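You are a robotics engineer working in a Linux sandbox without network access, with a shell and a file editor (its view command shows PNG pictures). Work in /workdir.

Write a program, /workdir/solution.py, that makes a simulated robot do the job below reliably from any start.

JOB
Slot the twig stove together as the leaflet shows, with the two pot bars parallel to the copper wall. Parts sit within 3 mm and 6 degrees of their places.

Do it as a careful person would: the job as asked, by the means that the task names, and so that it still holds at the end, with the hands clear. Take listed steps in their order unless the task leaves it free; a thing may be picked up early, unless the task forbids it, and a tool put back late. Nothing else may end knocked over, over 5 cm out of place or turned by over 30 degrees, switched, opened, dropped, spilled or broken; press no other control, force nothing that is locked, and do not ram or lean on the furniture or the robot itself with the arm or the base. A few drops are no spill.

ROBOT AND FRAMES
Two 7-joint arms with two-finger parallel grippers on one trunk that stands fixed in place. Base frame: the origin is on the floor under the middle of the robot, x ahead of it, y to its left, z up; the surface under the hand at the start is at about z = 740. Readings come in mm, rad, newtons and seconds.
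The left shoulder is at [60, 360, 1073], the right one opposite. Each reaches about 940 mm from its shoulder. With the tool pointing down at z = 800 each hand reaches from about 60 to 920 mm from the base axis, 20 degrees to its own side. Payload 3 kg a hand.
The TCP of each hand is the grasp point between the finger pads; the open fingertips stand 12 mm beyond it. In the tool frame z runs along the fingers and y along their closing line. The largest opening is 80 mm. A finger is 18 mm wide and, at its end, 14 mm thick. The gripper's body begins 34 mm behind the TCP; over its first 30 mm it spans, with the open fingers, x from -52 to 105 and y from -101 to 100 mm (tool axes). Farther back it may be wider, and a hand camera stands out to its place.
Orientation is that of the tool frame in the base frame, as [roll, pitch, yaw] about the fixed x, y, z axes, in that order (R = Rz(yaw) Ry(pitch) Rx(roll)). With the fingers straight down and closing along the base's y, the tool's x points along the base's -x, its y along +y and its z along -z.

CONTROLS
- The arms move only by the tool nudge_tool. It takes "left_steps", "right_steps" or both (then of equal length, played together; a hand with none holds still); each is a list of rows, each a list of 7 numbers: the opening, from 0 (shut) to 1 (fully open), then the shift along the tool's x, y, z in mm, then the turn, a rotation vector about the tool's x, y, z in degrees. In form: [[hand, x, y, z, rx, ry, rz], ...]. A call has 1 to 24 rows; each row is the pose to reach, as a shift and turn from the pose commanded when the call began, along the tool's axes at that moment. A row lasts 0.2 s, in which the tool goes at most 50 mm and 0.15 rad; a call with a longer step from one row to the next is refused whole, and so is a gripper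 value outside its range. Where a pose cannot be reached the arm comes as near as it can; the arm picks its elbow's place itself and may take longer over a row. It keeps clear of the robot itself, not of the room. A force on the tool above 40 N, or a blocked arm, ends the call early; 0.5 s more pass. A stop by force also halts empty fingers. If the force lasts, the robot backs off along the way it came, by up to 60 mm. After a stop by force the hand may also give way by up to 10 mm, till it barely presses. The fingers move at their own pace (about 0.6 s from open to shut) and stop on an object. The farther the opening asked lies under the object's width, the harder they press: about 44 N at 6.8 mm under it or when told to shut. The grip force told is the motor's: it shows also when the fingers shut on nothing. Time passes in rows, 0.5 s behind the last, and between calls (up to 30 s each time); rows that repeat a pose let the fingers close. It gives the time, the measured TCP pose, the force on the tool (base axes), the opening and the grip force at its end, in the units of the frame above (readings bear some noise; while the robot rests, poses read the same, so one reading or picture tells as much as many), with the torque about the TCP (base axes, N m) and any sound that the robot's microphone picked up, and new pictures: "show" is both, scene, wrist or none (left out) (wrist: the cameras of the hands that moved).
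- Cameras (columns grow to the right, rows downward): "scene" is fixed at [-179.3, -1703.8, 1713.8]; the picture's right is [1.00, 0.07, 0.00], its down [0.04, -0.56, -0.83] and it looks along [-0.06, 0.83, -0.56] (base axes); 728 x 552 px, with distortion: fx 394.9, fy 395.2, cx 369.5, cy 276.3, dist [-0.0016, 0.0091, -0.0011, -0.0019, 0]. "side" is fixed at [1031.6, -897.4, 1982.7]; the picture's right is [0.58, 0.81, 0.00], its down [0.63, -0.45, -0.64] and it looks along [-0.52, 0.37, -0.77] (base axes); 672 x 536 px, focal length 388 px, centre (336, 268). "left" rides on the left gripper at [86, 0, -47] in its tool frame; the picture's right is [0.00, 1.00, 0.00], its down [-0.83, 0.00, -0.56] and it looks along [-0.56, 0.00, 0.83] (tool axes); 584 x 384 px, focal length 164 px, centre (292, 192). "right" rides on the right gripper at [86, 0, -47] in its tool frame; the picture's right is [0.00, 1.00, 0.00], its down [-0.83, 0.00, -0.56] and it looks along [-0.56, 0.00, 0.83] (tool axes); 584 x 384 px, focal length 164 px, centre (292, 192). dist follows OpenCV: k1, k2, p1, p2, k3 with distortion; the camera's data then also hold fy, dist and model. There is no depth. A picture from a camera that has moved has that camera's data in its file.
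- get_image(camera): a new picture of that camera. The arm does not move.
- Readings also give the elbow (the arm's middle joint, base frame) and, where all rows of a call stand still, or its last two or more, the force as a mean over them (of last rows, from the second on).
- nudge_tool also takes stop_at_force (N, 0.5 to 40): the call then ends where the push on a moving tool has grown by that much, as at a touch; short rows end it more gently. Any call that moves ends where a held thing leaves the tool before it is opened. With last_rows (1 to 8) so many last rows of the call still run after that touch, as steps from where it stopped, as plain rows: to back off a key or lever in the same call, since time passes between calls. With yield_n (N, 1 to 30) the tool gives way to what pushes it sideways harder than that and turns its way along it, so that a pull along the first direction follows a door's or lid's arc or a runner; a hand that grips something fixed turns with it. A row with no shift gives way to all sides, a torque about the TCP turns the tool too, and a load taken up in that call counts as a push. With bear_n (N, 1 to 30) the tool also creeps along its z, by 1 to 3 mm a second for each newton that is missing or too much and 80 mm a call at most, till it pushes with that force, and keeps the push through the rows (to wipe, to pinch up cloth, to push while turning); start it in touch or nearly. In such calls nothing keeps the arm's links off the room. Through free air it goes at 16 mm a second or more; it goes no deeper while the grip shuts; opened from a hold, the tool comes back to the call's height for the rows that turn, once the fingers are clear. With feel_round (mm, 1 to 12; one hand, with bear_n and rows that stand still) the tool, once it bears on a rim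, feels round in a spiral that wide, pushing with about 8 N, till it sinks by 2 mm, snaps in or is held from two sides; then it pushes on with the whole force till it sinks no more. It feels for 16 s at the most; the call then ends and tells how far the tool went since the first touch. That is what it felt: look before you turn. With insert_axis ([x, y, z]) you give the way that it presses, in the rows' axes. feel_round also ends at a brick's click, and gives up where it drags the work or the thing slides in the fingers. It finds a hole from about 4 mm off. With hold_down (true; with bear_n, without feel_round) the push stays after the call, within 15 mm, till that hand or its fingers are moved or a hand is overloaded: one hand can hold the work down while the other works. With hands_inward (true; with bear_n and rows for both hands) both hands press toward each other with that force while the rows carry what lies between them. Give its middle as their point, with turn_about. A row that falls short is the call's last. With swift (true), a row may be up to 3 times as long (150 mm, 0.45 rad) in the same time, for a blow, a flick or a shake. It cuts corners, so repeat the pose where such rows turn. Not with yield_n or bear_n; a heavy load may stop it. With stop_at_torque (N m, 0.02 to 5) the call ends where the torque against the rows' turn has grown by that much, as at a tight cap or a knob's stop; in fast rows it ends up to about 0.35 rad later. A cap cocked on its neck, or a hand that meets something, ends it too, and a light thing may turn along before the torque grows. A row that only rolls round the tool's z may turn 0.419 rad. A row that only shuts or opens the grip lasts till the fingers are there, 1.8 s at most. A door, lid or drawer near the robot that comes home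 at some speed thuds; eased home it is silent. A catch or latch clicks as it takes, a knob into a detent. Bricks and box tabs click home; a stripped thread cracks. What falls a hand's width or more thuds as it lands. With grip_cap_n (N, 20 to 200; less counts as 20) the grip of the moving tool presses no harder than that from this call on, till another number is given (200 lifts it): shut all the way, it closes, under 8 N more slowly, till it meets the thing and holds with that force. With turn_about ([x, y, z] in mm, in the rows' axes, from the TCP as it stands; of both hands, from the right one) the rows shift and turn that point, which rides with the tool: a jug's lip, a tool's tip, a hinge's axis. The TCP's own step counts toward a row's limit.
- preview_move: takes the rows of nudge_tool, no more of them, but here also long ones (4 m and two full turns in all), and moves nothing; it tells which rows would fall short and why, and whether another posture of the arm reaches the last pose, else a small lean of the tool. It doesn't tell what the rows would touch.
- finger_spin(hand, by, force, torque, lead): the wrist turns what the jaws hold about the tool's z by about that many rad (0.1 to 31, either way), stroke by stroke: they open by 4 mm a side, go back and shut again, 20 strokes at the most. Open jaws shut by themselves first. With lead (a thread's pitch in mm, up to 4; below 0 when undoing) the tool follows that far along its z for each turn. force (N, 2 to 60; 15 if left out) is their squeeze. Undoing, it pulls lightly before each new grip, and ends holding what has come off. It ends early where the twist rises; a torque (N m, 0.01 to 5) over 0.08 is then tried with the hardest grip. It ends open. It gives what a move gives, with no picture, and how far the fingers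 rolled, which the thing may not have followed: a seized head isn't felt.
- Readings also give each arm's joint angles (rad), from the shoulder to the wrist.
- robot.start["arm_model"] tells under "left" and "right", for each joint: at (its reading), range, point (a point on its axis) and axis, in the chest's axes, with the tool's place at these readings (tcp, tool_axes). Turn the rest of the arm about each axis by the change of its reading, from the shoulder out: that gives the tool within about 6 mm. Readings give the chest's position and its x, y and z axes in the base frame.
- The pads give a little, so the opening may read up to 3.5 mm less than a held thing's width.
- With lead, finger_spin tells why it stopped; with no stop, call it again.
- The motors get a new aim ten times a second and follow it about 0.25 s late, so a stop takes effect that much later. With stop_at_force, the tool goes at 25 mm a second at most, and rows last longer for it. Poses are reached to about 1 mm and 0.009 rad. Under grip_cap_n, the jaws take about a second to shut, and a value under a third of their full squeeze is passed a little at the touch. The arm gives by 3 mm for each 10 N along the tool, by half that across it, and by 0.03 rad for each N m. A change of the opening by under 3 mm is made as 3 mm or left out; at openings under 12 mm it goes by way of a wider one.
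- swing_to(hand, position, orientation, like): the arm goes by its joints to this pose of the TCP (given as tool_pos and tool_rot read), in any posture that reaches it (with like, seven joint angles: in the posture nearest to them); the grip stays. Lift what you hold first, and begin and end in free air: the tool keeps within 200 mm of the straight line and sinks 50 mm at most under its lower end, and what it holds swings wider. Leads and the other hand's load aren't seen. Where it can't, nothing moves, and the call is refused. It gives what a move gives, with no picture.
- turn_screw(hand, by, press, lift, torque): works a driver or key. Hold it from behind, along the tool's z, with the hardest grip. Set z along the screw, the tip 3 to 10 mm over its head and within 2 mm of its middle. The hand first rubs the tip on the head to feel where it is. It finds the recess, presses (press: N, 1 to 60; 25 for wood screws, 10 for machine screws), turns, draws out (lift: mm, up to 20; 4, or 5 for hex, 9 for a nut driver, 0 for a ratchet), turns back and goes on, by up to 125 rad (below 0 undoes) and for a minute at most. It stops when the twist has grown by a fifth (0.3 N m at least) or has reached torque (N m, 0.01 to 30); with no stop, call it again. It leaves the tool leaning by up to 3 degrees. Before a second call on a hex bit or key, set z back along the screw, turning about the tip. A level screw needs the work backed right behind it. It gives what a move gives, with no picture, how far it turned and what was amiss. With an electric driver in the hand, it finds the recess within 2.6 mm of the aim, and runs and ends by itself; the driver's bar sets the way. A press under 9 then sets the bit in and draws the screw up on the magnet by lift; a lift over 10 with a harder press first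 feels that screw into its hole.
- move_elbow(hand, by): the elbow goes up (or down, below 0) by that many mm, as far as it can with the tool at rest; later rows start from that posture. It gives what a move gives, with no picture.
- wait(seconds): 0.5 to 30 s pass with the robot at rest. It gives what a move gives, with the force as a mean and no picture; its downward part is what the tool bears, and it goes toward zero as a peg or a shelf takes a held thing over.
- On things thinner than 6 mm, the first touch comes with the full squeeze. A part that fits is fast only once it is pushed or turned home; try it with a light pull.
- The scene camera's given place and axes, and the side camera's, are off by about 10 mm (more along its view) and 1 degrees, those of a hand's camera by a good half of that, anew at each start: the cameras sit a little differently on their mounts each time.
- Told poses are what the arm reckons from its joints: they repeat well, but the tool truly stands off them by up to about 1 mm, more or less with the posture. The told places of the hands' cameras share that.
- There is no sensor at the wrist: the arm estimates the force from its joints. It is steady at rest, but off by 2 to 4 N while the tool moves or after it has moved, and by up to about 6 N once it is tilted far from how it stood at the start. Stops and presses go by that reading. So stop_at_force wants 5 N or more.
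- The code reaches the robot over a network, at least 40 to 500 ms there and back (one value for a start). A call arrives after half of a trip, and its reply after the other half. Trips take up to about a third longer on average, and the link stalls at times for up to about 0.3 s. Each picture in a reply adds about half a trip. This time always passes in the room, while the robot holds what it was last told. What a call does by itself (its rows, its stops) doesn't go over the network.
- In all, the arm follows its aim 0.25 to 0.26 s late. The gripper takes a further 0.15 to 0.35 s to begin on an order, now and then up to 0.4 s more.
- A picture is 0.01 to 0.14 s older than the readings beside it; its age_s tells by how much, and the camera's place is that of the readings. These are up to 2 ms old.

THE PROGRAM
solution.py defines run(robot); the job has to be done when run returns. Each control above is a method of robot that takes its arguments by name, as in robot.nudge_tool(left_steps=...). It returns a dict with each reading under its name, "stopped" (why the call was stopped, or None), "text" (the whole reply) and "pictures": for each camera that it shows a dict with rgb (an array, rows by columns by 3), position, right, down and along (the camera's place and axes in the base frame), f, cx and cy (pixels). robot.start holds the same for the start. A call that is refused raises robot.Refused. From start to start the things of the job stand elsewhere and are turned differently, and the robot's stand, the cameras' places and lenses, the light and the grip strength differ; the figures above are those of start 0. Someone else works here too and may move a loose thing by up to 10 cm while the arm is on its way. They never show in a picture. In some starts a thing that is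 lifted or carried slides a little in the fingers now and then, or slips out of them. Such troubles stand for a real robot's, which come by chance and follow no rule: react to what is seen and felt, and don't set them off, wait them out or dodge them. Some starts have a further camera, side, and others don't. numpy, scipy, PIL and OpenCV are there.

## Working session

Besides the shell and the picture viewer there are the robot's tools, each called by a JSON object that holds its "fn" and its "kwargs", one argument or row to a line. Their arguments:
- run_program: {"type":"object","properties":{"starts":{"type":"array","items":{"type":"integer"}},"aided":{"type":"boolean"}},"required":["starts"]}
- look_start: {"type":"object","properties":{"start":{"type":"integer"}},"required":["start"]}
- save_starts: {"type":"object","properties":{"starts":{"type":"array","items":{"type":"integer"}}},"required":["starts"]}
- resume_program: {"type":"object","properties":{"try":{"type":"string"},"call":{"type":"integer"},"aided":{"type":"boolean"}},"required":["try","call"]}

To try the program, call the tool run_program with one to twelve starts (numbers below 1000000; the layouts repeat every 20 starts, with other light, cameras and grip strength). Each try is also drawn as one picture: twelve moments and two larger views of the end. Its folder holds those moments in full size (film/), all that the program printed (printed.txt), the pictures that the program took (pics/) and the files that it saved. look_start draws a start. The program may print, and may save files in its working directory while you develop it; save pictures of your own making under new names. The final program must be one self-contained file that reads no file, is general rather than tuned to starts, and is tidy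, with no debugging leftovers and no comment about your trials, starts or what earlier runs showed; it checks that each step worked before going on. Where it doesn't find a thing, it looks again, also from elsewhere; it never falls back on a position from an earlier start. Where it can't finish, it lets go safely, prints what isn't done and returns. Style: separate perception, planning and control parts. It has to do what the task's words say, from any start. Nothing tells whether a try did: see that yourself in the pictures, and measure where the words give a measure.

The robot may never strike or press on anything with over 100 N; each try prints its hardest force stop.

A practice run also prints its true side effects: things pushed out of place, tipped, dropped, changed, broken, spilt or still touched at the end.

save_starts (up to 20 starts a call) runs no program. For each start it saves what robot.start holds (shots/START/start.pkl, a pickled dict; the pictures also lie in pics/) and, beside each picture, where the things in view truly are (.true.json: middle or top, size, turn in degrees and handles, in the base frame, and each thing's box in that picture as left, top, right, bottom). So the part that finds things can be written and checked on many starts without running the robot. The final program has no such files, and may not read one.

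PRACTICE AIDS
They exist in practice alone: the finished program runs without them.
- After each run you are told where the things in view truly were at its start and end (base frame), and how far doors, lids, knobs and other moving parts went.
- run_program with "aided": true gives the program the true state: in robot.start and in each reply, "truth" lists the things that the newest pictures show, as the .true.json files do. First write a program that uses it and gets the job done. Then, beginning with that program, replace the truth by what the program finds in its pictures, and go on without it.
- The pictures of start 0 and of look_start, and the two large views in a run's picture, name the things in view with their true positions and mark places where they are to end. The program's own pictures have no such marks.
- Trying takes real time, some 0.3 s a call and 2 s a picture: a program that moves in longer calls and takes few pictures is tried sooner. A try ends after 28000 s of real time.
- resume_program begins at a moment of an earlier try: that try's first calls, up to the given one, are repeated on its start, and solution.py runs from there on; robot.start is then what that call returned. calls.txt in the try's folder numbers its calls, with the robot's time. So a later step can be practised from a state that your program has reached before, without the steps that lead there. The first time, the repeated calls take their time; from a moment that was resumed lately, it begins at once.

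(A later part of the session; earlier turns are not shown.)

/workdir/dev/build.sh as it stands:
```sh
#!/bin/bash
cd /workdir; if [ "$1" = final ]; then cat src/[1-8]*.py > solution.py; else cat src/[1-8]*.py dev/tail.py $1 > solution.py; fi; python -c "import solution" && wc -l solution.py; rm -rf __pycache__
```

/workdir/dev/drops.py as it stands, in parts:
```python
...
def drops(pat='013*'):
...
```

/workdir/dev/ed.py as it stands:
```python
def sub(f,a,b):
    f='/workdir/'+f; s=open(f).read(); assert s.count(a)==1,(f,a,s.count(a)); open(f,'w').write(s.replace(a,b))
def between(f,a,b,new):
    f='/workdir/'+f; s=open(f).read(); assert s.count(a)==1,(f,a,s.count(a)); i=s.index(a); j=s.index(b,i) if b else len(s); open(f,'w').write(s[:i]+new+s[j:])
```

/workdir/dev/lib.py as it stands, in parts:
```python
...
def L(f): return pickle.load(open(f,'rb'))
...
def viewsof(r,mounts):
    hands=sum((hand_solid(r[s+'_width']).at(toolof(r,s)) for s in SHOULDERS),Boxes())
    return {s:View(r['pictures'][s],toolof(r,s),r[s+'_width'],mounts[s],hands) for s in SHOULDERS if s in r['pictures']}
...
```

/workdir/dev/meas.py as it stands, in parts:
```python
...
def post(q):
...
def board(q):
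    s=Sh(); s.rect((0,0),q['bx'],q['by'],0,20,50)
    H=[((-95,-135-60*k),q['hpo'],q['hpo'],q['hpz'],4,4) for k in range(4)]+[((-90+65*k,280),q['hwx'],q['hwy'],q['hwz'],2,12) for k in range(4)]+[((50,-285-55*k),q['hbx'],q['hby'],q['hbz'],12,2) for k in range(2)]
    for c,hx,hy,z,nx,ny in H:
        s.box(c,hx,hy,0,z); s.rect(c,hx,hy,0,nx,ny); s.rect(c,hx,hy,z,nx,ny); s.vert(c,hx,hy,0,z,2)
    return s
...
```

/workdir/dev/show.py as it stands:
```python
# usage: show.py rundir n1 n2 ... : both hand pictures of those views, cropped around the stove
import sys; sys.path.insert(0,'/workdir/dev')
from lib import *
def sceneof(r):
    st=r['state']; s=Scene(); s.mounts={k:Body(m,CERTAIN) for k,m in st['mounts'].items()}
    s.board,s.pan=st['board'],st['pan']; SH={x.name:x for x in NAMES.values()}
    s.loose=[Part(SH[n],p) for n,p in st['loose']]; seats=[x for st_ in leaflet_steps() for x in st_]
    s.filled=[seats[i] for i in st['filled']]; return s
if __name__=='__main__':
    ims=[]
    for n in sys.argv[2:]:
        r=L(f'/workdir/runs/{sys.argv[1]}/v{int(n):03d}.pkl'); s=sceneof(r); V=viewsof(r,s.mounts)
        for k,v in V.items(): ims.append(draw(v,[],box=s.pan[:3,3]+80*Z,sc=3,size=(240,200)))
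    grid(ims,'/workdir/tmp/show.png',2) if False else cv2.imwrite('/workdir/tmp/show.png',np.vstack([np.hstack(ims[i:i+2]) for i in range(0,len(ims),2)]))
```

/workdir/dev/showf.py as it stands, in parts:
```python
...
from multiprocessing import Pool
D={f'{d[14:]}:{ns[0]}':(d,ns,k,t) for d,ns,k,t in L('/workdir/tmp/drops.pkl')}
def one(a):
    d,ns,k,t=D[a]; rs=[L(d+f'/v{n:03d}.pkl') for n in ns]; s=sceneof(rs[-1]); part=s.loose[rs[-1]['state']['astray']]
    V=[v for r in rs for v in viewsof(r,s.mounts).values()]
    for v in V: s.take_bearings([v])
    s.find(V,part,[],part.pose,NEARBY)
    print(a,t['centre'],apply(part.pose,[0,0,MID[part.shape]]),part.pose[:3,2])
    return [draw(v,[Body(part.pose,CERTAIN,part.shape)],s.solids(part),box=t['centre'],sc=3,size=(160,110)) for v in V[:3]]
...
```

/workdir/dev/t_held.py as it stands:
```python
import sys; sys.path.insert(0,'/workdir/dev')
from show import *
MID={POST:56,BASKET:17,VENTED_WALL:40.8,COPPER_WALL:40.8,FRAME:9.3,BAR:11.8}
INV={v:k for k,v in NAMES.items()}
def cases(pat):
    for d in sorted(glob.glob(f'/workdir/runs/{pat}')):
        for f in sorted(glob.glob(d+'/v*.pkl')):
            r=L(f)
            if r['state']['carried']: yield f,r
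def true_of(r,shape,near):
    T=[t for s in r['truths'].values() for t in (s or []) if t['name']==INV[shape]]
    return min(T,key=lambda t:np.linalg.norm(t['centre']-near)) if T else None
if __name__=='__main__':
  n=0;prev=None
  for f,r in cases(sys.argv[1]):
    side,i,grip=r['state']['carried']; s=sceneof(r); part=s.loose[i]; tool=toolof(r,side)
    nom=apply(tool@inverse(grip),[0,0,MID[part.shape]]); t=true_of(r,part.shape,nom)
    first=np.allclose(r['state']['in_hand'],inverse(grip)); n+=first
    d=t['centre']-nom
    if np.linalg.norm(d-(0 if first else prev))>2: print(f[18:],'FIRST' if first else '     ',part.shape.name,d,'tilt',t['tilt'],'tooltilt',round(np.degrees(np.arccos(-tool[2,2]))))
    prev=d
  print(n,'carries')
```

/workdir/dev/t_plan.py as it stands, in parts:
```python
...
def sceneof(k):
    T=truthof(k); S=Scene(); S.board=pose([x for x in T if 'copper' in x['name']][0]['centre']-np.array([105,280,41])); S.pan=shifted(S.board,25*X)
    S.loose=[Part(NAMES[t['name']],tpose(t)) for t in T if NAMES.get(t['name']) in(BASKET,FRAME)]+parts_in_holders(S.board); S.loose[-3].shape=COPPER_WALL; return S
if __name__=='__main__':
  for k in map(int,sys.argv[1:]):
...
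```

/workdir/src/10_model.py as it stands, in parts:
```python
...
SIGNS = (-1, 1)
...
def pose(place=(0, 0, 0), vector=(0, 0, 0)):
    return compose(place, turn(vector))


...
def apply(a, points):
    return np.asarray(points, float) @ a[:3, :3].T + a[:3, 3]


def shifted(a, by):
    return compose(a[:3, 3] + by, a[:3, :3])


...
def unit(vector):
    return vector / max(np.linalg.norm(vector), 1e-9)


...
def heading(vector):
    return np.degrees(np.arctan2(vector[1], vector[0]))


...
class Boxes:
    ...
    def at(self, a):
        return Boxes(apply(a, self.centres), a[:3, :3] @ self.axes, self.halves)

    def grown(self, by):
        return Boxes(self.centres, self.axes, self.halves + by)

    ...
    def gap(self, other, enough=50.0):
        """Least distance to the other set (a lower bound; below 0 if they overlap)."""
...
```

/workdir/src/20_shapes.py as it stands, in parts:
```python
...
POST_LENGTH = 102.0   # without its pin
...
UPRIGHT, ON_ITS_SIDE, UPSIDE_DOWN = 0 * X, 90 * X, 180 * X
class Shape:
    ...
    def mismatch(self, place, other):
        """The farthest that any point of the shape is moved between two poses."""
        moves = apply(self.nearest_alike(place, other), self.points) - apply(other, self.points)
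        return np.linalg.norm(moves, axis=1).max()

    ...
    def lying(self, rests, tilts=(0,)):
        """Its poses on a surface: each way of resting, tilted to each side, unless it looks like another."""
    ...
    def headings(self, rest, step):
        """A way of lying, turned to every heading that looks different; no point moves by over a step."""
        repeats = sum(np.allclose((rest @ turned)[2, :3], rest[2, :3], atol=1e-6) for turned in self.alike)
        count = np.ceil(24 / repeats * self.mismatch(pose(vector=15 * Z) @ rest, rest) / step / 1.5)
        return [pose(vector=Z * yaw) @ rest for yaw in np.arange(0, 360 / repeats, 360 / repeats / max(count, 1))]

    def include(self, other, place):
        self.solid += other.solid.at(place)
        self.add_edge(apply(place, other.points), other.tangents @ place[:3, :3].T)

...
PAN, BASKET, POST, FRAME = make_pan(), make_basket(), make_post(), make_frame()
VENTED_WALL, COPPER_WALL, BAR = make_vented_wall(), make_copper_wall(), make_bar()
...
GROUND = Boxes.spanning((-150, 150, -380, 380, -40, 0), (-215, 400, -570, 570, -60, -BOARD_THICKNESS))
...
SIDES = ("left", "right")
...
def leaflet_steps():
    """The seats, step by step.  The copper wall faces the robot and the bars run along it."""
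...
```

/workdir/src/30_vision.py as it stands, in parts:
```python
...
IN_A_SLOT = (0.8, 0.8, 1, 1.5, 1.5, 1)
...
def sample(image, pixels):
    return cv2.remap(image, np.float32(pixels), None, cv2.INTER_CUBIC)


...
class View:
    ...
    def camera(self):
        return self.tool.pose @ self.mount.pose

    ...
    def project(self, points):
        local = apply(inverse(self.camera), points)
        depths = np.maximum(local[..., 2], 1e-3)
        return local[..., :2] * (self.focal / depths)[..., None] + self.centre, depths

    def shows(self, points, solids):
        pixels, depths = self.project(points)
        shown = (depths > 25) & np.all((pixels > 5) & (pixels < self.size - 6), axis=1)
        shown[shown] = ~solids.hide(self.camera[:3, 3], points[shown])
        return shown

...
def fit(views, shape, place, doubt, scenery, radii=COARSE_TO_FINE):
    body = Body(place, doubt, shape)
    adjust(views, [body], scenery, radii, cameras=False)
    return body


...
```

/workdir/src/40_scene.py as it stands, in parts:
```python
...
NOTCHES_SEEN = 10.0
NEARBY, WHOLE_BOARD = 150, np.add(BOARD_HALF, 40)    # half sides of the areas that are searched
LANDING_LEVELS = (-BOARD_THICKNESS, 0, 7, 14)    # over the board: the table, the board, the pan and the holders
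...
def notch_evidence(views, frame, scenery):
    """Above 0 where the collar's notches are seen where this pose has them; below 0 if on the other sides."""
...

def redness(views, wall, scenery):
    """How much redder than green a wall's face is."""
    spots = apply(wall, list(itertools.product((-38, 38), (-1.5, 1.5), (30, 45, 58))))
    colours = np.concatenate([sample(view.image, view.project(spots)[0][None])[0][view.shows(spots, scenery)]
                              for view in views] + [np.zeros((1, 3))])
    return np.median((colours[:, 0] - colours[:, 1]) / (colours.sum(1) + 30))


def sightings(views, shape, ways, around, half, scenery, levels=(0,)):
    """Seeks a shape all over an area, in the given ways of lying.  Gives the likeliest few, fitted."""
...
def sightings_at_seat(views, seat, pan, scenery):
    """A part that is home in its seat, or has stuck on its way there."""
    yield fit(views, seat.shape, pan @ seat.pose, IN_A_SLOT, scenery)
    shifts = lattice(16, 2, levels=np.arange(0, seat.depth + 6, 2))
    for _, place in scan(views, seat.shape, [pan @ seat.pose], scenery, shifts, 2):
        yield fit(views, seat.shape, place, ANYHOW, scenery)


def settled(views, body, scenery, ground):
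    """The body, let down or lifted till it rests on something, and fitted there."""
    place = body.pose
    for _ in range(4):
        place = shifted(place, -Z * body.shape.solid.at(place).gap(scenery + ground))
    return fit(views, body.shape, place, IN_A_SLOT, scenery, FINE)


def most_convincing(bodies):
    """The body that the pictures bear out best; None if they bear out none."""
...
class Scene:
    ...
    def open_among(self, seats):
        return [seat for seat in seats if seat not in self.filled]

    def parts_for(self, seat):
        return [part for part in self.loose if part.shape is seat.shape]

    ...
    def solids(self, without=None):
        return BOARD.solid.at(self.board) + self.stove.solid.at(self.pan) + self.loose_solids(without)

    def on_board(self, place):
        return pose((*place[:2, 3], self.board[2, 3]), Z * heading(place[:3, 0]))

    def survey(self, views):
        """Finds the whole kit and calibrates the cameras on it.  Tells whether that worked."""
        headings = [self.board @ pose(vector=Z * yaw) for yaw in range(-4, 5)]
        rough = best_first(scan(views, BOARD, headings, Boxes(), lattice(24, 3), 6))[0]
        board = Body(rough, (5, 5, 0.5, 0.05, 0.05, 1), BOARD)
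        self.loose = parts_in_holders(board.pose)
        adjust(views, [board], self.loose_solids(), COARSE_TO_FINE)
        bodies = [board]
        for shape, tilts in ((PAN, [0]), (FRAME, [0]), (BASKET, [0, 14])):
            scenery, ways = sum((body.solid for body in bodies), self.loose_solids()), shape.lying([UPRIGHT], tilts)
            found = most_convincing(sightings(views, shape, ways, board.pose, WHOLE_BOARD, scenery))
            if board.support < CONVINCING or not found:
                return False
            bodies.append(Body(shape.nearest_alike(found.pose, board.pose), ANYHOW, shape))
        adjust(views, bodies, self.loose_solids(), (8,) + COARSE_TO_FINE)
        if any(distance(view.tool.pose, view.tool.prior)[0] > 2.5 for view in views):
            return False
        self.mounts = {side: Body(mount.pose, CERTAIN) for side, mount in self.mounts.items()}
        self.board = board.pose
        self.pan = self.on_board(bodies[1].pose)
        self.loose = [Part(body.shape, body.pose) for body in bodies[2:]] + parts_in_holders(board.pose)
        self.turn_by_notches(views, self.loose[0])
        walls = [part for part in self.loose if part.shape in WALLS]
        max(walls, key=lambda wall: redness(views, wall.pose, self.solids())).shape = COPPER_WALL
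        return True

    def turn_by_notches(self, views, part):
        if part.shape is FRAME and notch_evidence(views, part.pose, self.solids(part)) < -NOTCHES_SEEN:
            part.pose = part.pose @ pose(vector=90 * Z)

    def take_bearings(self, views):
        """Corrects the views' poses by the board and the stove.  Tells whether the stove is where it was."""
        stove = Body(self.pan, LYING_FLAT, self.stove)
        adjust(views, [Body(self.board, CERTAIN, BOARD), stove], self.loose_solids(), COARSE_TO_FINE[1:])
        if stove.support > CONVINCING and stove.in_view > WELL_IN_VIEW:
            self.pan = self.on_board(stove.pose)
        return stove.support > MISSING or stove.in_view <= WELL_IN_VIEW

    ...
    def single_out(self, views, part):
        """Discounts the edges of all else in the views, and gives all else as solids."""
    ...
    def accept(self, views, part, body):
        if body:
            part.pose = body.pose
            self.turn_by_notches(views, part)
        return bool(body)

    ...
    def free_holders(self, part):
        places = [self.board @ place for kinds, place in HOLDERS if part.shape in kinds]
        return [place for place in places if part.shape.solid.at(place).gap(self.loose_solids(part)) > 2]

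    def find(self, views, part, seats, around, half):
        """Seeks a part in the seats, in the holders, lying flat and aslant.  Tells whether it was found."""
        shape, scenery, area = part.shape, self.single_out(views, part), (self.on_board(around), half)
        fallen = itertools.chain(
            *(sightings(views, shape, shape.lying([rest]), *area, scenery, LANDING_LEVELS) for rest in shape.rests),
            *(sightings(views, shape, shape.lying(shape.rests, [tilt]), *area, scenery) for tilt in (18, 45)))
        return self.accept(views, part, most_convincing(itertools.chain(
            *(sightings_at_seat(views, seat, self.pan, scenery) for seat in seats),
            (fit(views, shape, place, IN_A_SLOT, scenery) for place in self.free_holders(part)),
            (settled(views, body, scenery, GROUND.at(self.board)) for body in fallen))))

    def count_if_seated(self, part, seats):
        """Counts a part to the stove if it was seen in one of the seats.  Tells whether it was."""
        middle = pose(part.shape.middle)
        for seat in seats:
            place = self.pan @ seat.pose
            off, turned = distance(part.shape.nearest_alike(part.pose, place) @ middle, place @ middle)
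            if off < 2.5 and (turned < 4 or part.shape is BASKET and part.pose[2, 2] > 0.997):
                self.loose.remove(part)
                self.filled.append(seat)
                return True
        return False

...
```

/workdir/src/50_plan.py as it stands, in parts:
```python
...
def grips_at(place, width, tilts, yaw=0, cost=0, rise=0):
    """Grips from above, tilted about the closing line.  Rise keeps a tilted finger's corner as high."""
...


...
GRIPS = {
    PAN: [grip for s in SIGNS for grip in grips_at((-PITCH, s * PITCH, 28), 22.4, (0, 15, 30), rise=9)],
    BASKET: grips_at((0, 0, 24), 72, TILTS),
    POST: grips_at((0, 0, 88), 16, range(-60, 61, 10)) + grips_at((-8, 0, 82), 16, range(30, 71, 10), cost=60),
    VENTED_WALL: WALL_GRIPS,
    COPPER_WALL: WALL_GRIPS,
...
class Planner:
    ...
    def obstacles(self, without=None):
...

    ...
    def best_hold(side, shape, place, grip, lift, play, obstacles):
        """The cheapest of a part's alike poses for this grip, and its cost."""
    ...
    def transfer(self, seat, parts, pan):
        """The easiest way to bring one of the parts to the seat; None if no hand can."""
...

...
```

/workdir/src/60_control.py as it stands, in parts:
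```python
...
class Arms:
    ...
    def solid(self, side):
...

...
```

View /workdir/tmp/show.png

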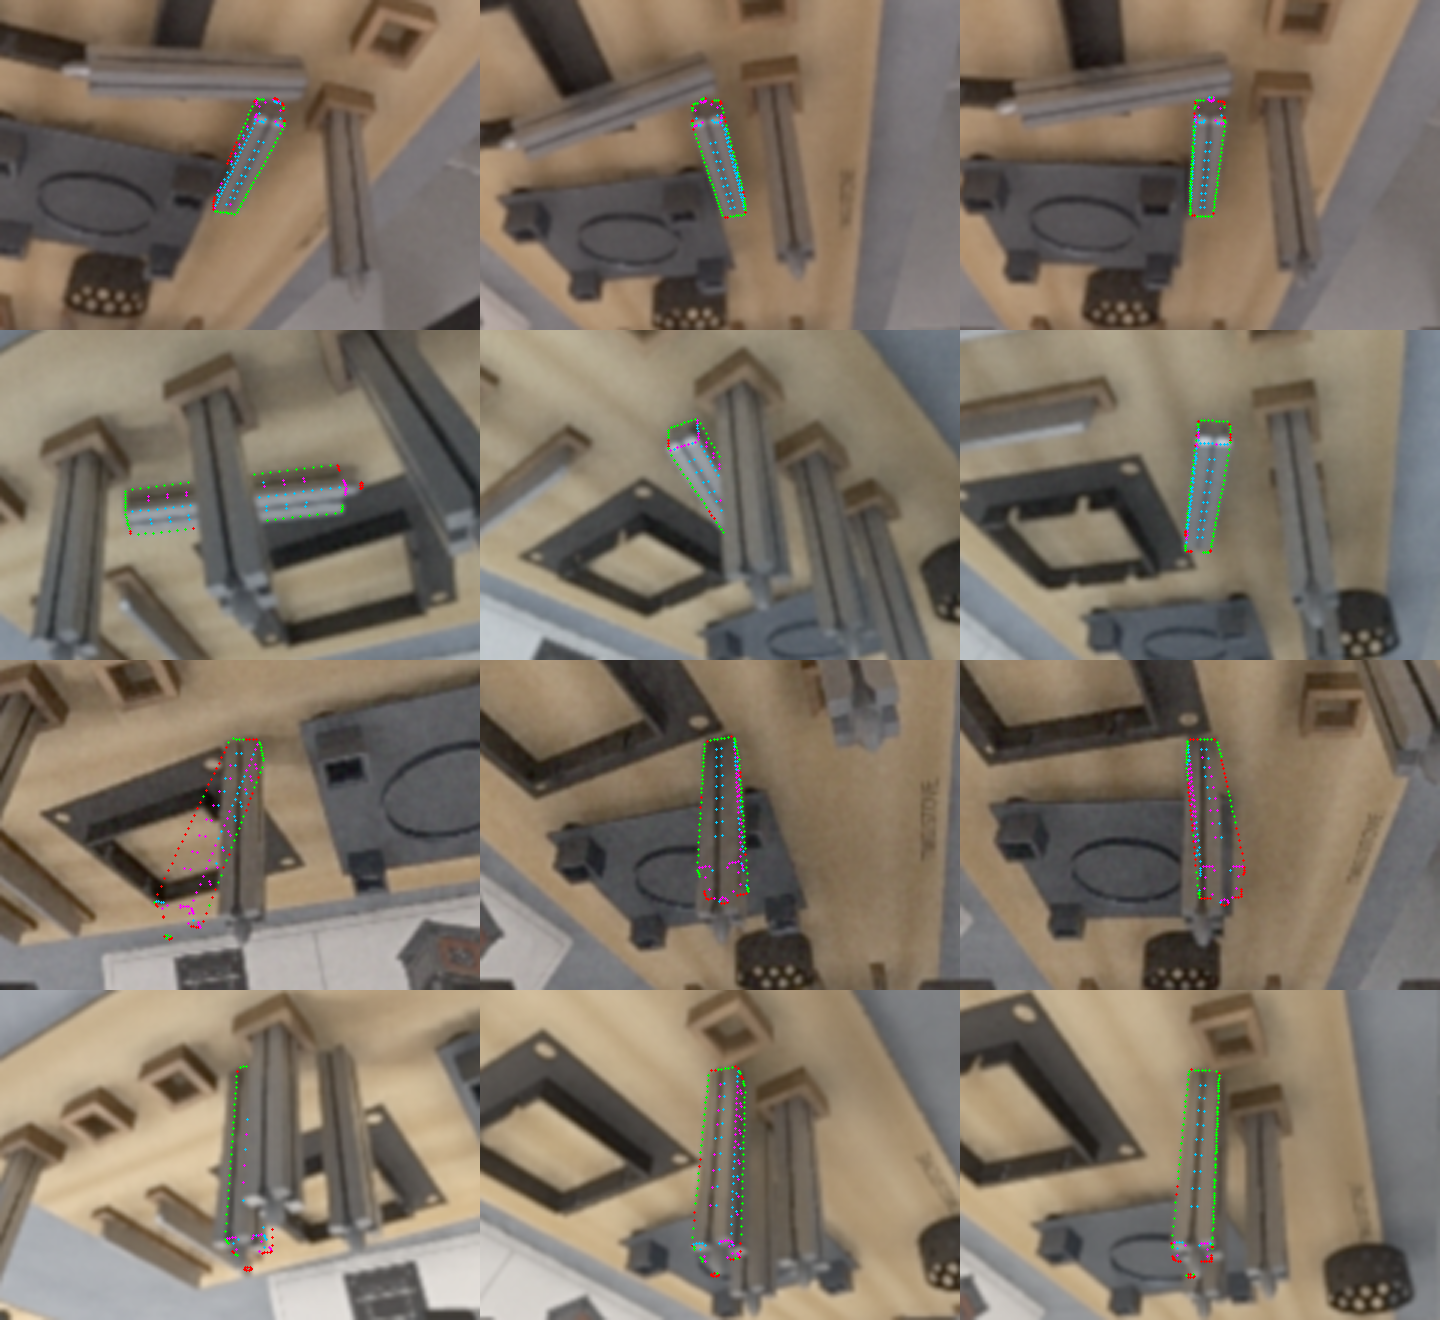

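```bash
cd /workdir && cat dev/t_plan.py; cat > dev/t_lying.py <<'EOF'
import sys; sys.path.insert(0,'/workdir/dev')
from t_held import *
from multiprocessing import Pool
FS=[sorted(glob.glob(d+'/v*.pkl'))[6] for d in sorted(glob.glob('/workdir/runs/01[12]*'))]
SH={'post':POST,'frame':FRAME,'basket':BASKET,'bar':BAR,'copper':COPPER_WALL}[sys.argv[1]]
def one(k):
    rng=np.random.default_rng(k); s=sceneof(L(FS[k%len(FS)])); P=Planner(s); steps=leaflet_steps()
    if s.pan[0,3]>780: s.pan=shifted(s.pan,-40*X)
    step=next(x for x in steps if x[0].shape is SH)
    for seat in [x for st in steps[:steps.index(step)] for x in st]+step[:rng.integers(len(step))]:
        s.filled.append(seat); s.loose.remove(s.parts_for(seat)[0])
    part=s.parts_for(step[0])[0]; src=part.pose[:3,3]
    for _ in range(500):
        c=src+(s.pan[:3,3]-src)*rng.uniform(0,1)+rng.normal(size=3)*(40,40,0); c[2]=s.board[2,3]
        way=SH.lying([UPRIGHT],[rng.uniform(0,20)])[0] if SH is FRAME else SH.lying([ON_ITS_SIDE])[0]
        p=pose(c,Z*rng.uniform(0,360))@way
        if SH.solid.at(p).gap(s.solids(part))>0: break
    part.pose=p; t0=time.process_time()
    ts=[P.transfer(seat,[part],s.pan) for seat in s.open_among(step)]
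    return k,(c-s.board[:3,3]).round(),round(s.board[0,3]),round(heading(p[:3,2])),[t and (t.side[0],t.grip.cost) for t in ts],round(time.process_time()-t0,1)
if __name__=='__main__':
    R=Pool(2).map(one,range(int(sys.argv[2])))
    for r in sorted(R,key=lambda r:r[3]):
        if len(sys.argv)>3 or not any(r[4]): print(*r)
    print(np.mean([any(r[4]) for r in R]))
EOF
OMP_NUM_THREADS=1 python dev/t_lying.py post 50 all
```

```text
from lib import *
def tpose(t):
    sh=NAMES[t['name']]; c=np.array(t['centre']); R=turn(Z*(t['yaw']+(90 if sh in(PAN,BOARD) else 0)))
    if sh is BASKET: R=turn(-Y*t['tilt'])
    T=compose(c-R[:,2]*t['size'][2]/2,R)
    if t['tilt']<3 and T[2,3]<752: T[2,3]=749
    return T
def sceneof(k):
    T=truthof(k); S=Scene(); S.board=pose([x for x in T if 'copper' in x['name']][0]['centre']-np.array([105,280,41])); S.pan=shifted(S.board,25*X)
    S.loose=[Part(NAMES[t['name']],tpose(t)) for t in T if NAMES.get(t['name']) in(BASKET,FRAME)]+parts_in_holders(S.board); S.loose[-3].shape=COPPER_WALL; return S
if __name__=='__main__':
  for k in map(int,sys.argv[1:]):
    S=sceneof(k); P=Planner(S); t0=time.time(); out=[]
    sv=[[Posture(s,T) for T in P.survey_poses(s,0)] for s in SIDES]
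    print(k,S.board[:2,3],'survey',[[round(min(p.strain,999)) for p in x] for x in sv],[round(a.solid(80).gap(b.solid(80),200)) for a,b in zip(*sv)],round(min(p.solid(80).gap(P.obstacles()) for x in sv for p in x)),end=' ')
    for seat in sum(leaflet_steps(),[]):
        t=P.transfer(seat,S.parts_for(seat),S.pan)
        if t: out.append(f"{t.side[0]}{t.grip.cost}"+(f"L{np.linalg.norm(t.lean):.0f}" if t.lean.any() else '')); S.loose.remove(t.part)
        else: out.append('NONE')
        S.filled.append(seat)
        if seat.shape is BASKET:
            n=P.shortfall(sum(leaflet_steps(),[])[1:])
            if n: g=P.stove_grips(n)[0]; out.append(f'pull{n}{g and (g[0],g[1].cost)}'); S.pan=shifted(S.pan,-X*n)
    print(*out,round(time.time()-t0))
15 [-47. -92.   0.] 679 -168 [('l', 110)] 0.3
18 [-203. -318.    0.] 579 -165 [('l', 0)] 0.2
3 [-185. -180.    0.] 778 -151 [('r', 20)] 0.3
1 [-98. -86.   0.] 728 -143 [None, None, None] 0.7
45 [ -49. -130.    0.] 729 -127 [None] 0.2
48 [-133. -106.    0.] 579 -124 [None, None, None, None] 0.9
9 [-127. -113.    0.] 729 -120 [None, None, None] 0.6
14 [-149.  -91.    0.] 778 -116 [None, None, None, None] 0.9
2 [-138. -125.    0.] 729 -113 [('l', 120)] 0.3
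24 [ -46. -127.    0.] 679 -107 [None, None, None] 0.7
41 [ -55. -155.    0.] 629 -102 [None, None] 0.5
21 [-118.   -9.    0.] 778 -97 [None, None, None] 0.6
22 [-123. -277.    0.] 728 -94 [None] 0.2
40 [-69. -11.   0.] 728 -94 [None, None] 0.4
23 [ -35. -166.    0.] 629 -93 [None, None, None, None] 0.9
31 [ -29. -186.    0.] 728 -92 [('r', 120), None] 0.4
12 [-67. -88.   0.] 579 -89 [None, None] 0.5
16 [ -68. -236.    0.] 729 -88 [None, None] 0.4
29 [ -61. -162.    0.] 779 -83 [None] 0.2
13 [ -44. -174.    0.] 728 -63 [None] 0.2
11 [-102.  -82.    0.] 779 -37 [None, None, None, None] 0.7
28 [ -60. -116.    0.] 729 -36 [('r', 120), None] 0.4
49 [-130.  -64.    0.] 728 -33 [None, None, None, None] 0.8
33 [-113. -375.    0.] 679 -32 [('r', 110)] 0.2
0 [-188. -323.    0.] 579 -27 [None] 0.2
25 [-116. -346.    0.] 729 -20 [None, None] 0.4
10 [-152. -276.    0.] 729 -9 [None] 0.2
43 [-113. -280.    0.] 729 -9 [None, None] 0.4
35 [-16. -97.   0.] 729 -4 [None, None, None, None] 0.7
26 [ -92. -223.    0.] 729 -3 [None] 0.2
30 [ -1. -86.   0.] 579 0 [None, None, None, None] 0.8
36 [-11. -87.   0.] 579 9 [None, None, None] 0.6
47 [-110. -111.    0.] 779 25 [None, None, None, None] 0.6
6 [-156. -134.    0.] 679 29 [('l', 120), ('r', 120), ('l', 120)] 0.7
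17 [-138.  -72.    0.] 729 36 [('r', 110), ('l', 120)] 0.4
27 [-147. -116.    0.] 729 38 [None, None, None, None] 0.8
32 [ -34. -243.    0.] 778 42 [None] 0.2
5 [-79. -40.   0.] 629 93 [None, None] 0.5
4 [-70. -97.   0.] 728 98 [None, None] 0.5
38 [ -67. -157.    0.] 729 98 [None, None, None, None] 0.9
39 [-127. -327.    0.] 778 105 [None] 0.2
7 [ -58. -264.    0.] 729 109 [None] 0.3
37 [-85. -97.   0.] 728 128 [('r', 110), None, ('r', 110), None] 0.9
8 [ -39. -227.    0.] 729 129 [('r', 120), None] 0.5
20 [ -69. -119.    0.] 729 131 [None] 0.3
42 [-65. -84.   0.] 679 151 [('r', 110), ('l', 130), ('r', 110), ('r', 110)] 1.1
19 [-157. -210.    0.] 728 155 [('r', 20), ('r', 20)] 0.5
34 [-29. -92.   0.] 729 170 [None, None, None, None] 1.0
44 [-149. -158.    0.] 729 172 [('r', 20), ('r', 30)] 0.5
46 [-37. -91.   0.] 729 173 [('r', 130), ('l', 110)] 0.5
0.3
```

```bash
cd /workdir && cat > dev/t_lying.py <<'EOF'
import sys; sys.path.insert(0,'/workdir/dev')
from t_held import *
from multiprocessing import Pool
FS=[sorted(glob.glob(d+'/v*.pkl'))[6] for d in sorted(glob.glob('/workdir/runs/01[12]*'))]
def case(SH,k,last=False):
    rng=np.random.default_rng(k); s=sceneof(L(FS[k%len(FS)])); P=Planner(s); steps=leaflet_steps()
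    if s.pan[0,3]>780: s.pan=shifted(s.pan,-40*X)
    step=next(x for x in steps if x[0].shape is SH)
    for seat in [x for st in steps[:steps.index(step)] for x in st]+step[:len(step)-1 if last else rng.integers(len(step))]:
        s.filled.append(seat); s.loose.remove(s.parts_for(seat)[0])
    part=s.parts_for(step[0])[0]; src=part.pose[:3,3]
    for _ in range(500):
        c=src+(s.pan[:3,3]-src)*rng.uniform(0,1)+rng.normal(size=3)*(40,40,0); c[2]=s.board[2,3]
        way=SH.lying([UPRIGHT],[rng.uniform(0,20)])[0] if SH is FRAME else SH.lying([ON_ITS_SIDE])[0]
        p=pose(c,Z*rng.uniform(0,360))@way
        if SH.solid.at(p).gap(s.solids(part))>0: break
    part.pose=p
    return s,P,part,s.open_among(step)
def one(k):
    s,P,part,seats=case(SH,k,True); t0=time.process_time()
    ts=[P.transfer(seat,[part],s.pan) for seat in seats]
    pick=[(side[0],g.cost) for side in SIDES for g in ANY[SH] if P.best_hold(side,SH,part.pose,g,50,6,P.obstacles(part))[0]<np.inf]
    return k,(part.pose[:3,3]-s.board[:3,3]).round(),round(s.board[0,3]),round(heading(part.pose[:3,2])),[t and (t.side[0],t.grip.cost) for t in ts],len(pick)
if __name__=='__main__':
    SH={'post':POST,'frame':FRAME,'basket':BASKET,'bar':BAR,'copper':COPPER_WALL}[sys.argv[1]]
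    GRIPS[POST]=[g for s in SIGNS for g in grips_at((-8*s,0,88),16,s*np.arange(20,81,10),cost=60)]
    ANY=dict(GRIPS); ANY[POST]=[g for s in SIGNS for z in (20,50,88) for g in grips_at((-8*s,0,z),16,s*np.arange(30,151,15))]
    R=Pool(2).map(one,range(int(sys.argv[2])))
    for r in sorted(R,key=lambda r:r[3]):
        if len(sys.argv)>3: print(*r)
    print(np.mean([any(r[4]) for r in R]),np.mean([r[5]>0 for r in R]))
EOF
OMP_NUM_THREADS=1 python dev/t_lying.py post 80;OMP_NUM_THREADS=1 python dev/t_lying.py frame 60
```

```text
0.4875 0.925
0.95 0.95
```

```bash
cd /workdir && cat > /tmp/e.py <<'EOF'
import sys; sys.path.insert(0,'/workdir/dev')
from ed import *
between('src/20_shapes.py','        count = np.ceil(24 / repeats','    def include','''        count = np.ceil(24 / repeats * max(1, self.mismatch(pose(vector=15 * Z) @ rest, rest) / step / 1.5))
        return [pose(vector=Z * 360 / repeats * k / count) @ rest for k in np.arange(count)]

''')
between('src/40_scene.py','    def find(self, views','    def count_if_seated','''    def find(self, views, part, seats, around, half):
        """Seeks a part in the holders, in the seats, lying flat and aslant.  Tells whether it was found."""
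        shape, scenery, area = part.shape, self.single_out(views, part), (self.on_board(around), half)
        in_holders = (fit(views, shape, place, IN_A_SLOT, scenery) for place in self.free_holders(part))
        fallen = itertools.chain(
            *(sightings(views, shape, shape.lying([rest]), *area, scenery, LANDING_LEVELS) for rest in shape.rests),
            *(sightings(views, shape, shape.lying(shape.rests, [tilt]), *area, scenery) for tilt in (18, 45)))
        elsewhere = itertools.chain(*(sightings_at_seat(views, seat, self.pan, scenery) for seat in seats),
                                    (settled(views, body, scenery, GROUND.at(self.board)) for body in fallen))
        return self.accept(views, part, most_convincing(in_holders) or most_convincing(elsewhere))

''')
sub('src/40_scene.py','''def redness(views''','''def pin_evidence(views, post, scenery):
    """Above 0 where a post's pin is seen at the end where this pose has it; below 0 if at the other."""
    evidence = 0.0
    for view, (s, z) in itertools.product(views, ((1, POST_LENGTH + 5), (-1, -3.5))):
        spot = apply(post, Z * z)
        aside = np.cross(unit(view.camera[:3, 3] - spot), post[:3, 2])
        spots = spot + np.outer((-6.5, 6.5, 0), unit(aside))
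        if view.shows(spots, scenery + POST.solid.at(post).grown(-4) + view.hands).all():
            pixels, depths = view.project(spots)
            *beside, pin = sample(view.image, pixels[None])[0]
            contrast = np.linalg.norm(beside - pin, axis=1).min() / view.faintest
            evidence += s * (min(contrast, 12) - 4) * (aside @ aside) ** 2 * min(1, view.focal / depths[2]) ** 2
    return evidence


def redness(views''')
EOF
python /tmp/e.py; cat > dev/t_pin.py <<'EOF'
import sys; sys.path.insert(0,'/workdir/dev')
from t_held import *
from multiprocessing import Pool
def one(a):
    d,ns,k,t=a; rs=[L(d+f'/v{n:03d}.pkl') for n in ns]; s=sceneof(rs[-1]); part=s.loose[rs[-1]['state']['astray']]
    V=[v for r in rs for v in viewsof(r,s.mounts).values()]
    for v in V: s.take_bearings([v])
    ok=s.find(V,part,[],part.pose,NEARBY); e=np.linalg.norm(apply(part.pose,[0,0,56])-t['centre'])
    more=[]
    if t['tilt']>50:
      for n in range(ns[-1]+1,ns[-1]+13):
        for v in viewsof(L(d+f'/v{n:03d}.pkl'),s.mounts).values(): more.append(pin_evidence([v],part.pose,s.solids(part)))
    return d[14:],ns[0],t['tilt'],ok,round(e,1),np.array([pin_evidence([v],part.pose,s.solids(part)) for v in V]),np.array(more).round(1)
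if __name__=='__main__':
    for l in Pool(2).imap(one,[x for x in L('/workdir/tmp/drops.pkl') if 'post' in x[3]['name']]): print(*l)
EOF
OMP_NUM_THREADS=1 python dev/t_pin.py
```

```text
013_start12 11 90 True 1.0 [ 3.96 -0.02  0.28] [3.8 0.5 0.7 0.  2.  0.5 0.  3.3 0.3 0.4 0.  2.9 0.5 0.9 0.9]
013_start12 15 0 True 0.5 [ 4.75 -1.82  4.67] []
013_start12 19 0 True 1.1 [4.71 2.17 4.78] []
013_start12 23 0 True 0.8 [4.92 4.87 4.79] []
013_start14 8 0 True 0.5 [0.36 0.69 4.01] []
013_start14 12 75 True 29.5 [0.34 3.58 0.54] [-1.8 -4.5  0.5 -0.5  0.3 -1.5  0.2  1.  -2.7  2.5 -0.6  3.5  0.4  0.4  0. ]
013_start14 16 90 True 9.9 [-0.01 -0.28 -0.14] [-0.3 -0.3  0.   0.   0.  -0.   0.  -0.1 -0.1  0.   0.  -0.1 -0.   0.   0. ]
013_start14 20 0 True 2.1 [3.91 3.87 3.86] []
013_start6 11 0 True 4.4 [1.78 2.18 3.38] []
013_start6 15 90 True 1.0 [2.5  0.48 0.48] [ 0.1  0.2  4.5  0.1  0.1  0.2  0.8  2.1  0.6  0.  -0.   0.   0.   0.   0. ]
013_start6 19 0 True 1.1 [ 3.76 -0.77  2.22] []
013_start6 23 0 True 1.6 [ 3.67  0.6  -0.96] []
013_start9 11 0 True 0.2 [0.76 0.66 1.74] []
013_start9 15 0 True 0.3 [3.79 3.8  3.84] []
013_start9 19 0 True 2.9 [ 3.29 -0.91 -1.25] []
013_start9 23 0 True 0.8 [3.72 2.21 1.41] []
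```

```bash
cd /workdir && cat > /tmp/e.py <<'EOF'
import sys; sys.path.insert(0,'/workdir/dev')
from ed import *
between('src/40_scene.py','    def turn_by_notches(self','    def take_bearings','''    def turn_by_details(self, views, part):
        """Turns a part round where its notches or its pin show that it lies the other way."""
        if part.shape is FRAME and notch_evidence(views, part.pose, self.solids(part)) < -NOTCHES_SEEN:
            part.pose = part.pose @ pose(vector=90 * Z)
        if part.shape is POST and part.pose[2, 2] < 0.5 and pin_evidence(views, part.pose, self.solids(part)) < 0:
            part.pose = part.pose @ pose(Z * (POST_LENGTH + 1.5), UPSIDE_DOWN)

''')
sub('src/40_scene.py','self.turn_by_notches(views, self.loose[0])','self.turn_by_details(views, self.loose[0])')
sub('src/40_scene.py','self.turn_by_notches(views, part)','self.turn_by_details(views, part)')
EOF
python /tmp/e.py; cat dev/t_survey.py | head -30; OMP_NUM_THREADS=1 python dev/t_survey.py '011*' 2>&1 | tail -14; cd dev; (OMP_NUM_THREADS=1 python t_plan.py 0 1 2 3 4 5 6 7 8 9 > /tmp/a.txt & OMP_NUM_THREADS=1 python t_plan.py 10 11 12 13 14 15 16 17 18 19 > /tmp/b.txt; wait); cat /tmp/a.txt /tmp/b.txt | sed 's/survey.*\] [0-9]* / /'
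```

```text
import sys; sys.path.insert(0,'/workdir/dev')
from show import *
from multiprocessing import Pool
def one(d):
    s=Scene(); views=list(viewsof(L(d+'/v001.pkl'),s.mounts).values()); t=time.process_time()
    for v in views: spot_mount(v)
    m0=[m.pose for m in s.mounts.values()]
    s.board=spot_board(views); b0=s.board
    for n in range(2,6): views+=viewsof(L(d+f'/v{n:03d}.pkl'),s.mounts).values()
    ok=s.survey(views); t=time.process_time()-t
    if ok: pickle.dump({k:m.pose for k,m in s.mounts.items()},open(d+'/mounts.pkl','wb'))
    sup=[np.mean([(lambda m:m.confirmed/m.in_view)(Match(v,v.tool,Boxes(),1.5)) for v in views[k::2]]) for k in (0,1)]
    return f"{d[14:]} {ok} t{t:.0f} spot {np.array([distance(a,m.pose)[0] for a,m in zip(m0,s.mounts.values())])} b0 {np.array(distance(b0,s.board))} board {as_six(s.board)[[0,1,5]]} pan {as_six(s.pan)[[0,1,5]] if ok else ''} pads {np.array(sup)} tools {max(distance(v.tool.pose,v.tool.prior)[0] for v in views):.1f}"
if __name__=='__main__':
    for l in Pool(2).imap(one,sorted(d for p in sys.argv[1:] for d in glob.glob('/workdir/runs/'+p))): print(l,flush=True)
011_start15 True t21 spot [0.32 2.01] b0 [5.41 0.03] board [578.74 130.26  -0.02] pan [604.03 130.15   0.03] pads [0.99 1.  ] tools 1.0
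011_start2 True t21 spot [1.8  0.89] b0 [7.65 0.11] board [728.03 -70.29  -0.11] pan [753.61 -70.5   -0.04] pads [1.   0.97] tools 1.2
011_start20 True t21 spot [0.85 0.21] b0 [1.33 0.09] board [728.83  79.97  -0.08] pan [754.11  79.84   0.01] pads [0.99 0.98] tools 0.7
011_start21 True t21 spot [0.79 2.53] b0 [8.36 0.11] board [778.34  80.37  -0.1 ] pan [803.46  79.95  -0.13] pads [0.97 0.99] tools 1.2
011_start23 True t19 spot [1.51 1.68] b0 [6.78 0.04] board [728.04  30.08  -0.03] pan [753.19  29.94  -0.02] pads [0.89 0.98] tools 0.7
011_start25 True t21 spot [2.08 1.28] b0 [3.53 0.03] board [628.57  80.17  -0.02] pan [654.02  80.25   0.05] pads [0.99 0.98] tools 0.6
011_start30 True t21 spot [0.37 0.91] b0 [3.17 0.07] board [678.89  30.04   0.06] pan [703.92  29.94   0.2 ] pads [0.97 0.97] tools 1.0
011_start31 True t17 spot [0.81 1.56] b0 [2.68 0.04] board [728.66  29.59  -0.02] pan [754.11  29.79  -0.02] pads [0.97 0.94] tools 0.8
011_start32 True t15 spot [1.48 1.11] b0 [4.05 2.  ] board [729.09  80.2   -0.  ] pan [754.18  80.19   0.08] pads [0.97 0.99] tools 0.8
011_start37 True t21 spot [1.52 1.35] b0 [1.28 0.04] board [728.74  79.95  -0.02] pan [754.31  80.17  -0.01] pads [0.98 0.98] tools 0.6
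011_start38 True t15 spot [1.16 1.34] b0 [10.17  2.02] board [728.8  -69.85   0.02] pan [754.31 -69.51  -0.  ] pads [0.97 0.97] tools 1.1
011_start41 True t21 spot [1.62 1.  ] b0 [8.81 0.05] board [778.76  80.05   0.04] pan [804.13  80.12   0.02] pads [0.95 0.99] tools 0.9
0 [729.  80.]  l0 r30 l10 r0 r20 l10 l10 l0 l0 r10 r40 r10 4
1 [779.  80.]  l20 pull40('left', 0) r30 l10 r0 r20 l10 l10 l0 l0L5 r10 r30 r10 11
2 [729. -70.]  l20 r10 r20 r0 r0 r30 l20 l10 l10 r0 r0 r0 4
3 [729.  30.]  l0 r20 l20 r0 r10 l20 l10 l0 l0 r0 r10 r0 4
4 [579. -70.]  l0 r10 r10 r10 r10 l0 l0 l0 l0 r0 r0 r0 5
5 [629.  80.]  l20 r0 r20 r0 r0 l0 l0 l0 l0 r0 r0 r0 5
6 [629.  30.]  l0 r0 r10 r0 r10 l0 l0 l0 l0 r0 r0 r0 5
7 [679. -20.]  r20 r0 r20 r0 r0 l20 l10 l0 l0 r0 r0 r0 5
8 [629.  80.]  l10 r0 r20 r0 r0 l0 l0 l0 l0 r0 r0 r0 4
9 [679. -70.]  l20 r0 r10 r0 r0 l20 l20 l0 l0 r0 r0 r0 4
10 [679.  30.]  l0 r10 r30 r0 r0 l10 l0 l0 l0 r0 r0 r0 5
11 [729.  30.]  l10 r20 l20 r0 r10 l20 l10 l0 l0 r0 r10 r0 4
12 [729.  80.]  l0 r30 l10 r0 r20 l10 l10 l0 l0 r10 r40 r10 4
13 [629. -20.]  l0 r0 r0 r0 r10 l0 l0 l0 l0 r0 r0 r0 5
14 [629. 130.]  l0 r10 l0 r0 r0 l0 l0 l0 l0 r0 r10 r0 5
15 [579. 130.]  l30 r0 l0 r10 r10 l0 l0 l0 l0 r0 r0 r0 5
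16 [729.  30.]  l10 r20 l20 r0 r10 l20 l10 l0 l0 r0 r10 r0 4
17 [729.  80.]  l20 r30 l10 r0 r20 l10 l10 l0 l0 r10 r40 r10 4
18 [729. -70.]  r0 r10 r20 r0 r0 r30 l20 l10 l10 r0 r0 r0 4
19 [629. -70.]  r10 r0 r0 r0 r0 l10 l0 l0 l0 r0 r0 r0 4
```

```bash
cd /workdir && dev/build.sh
```

```text
1740 solution.py
```

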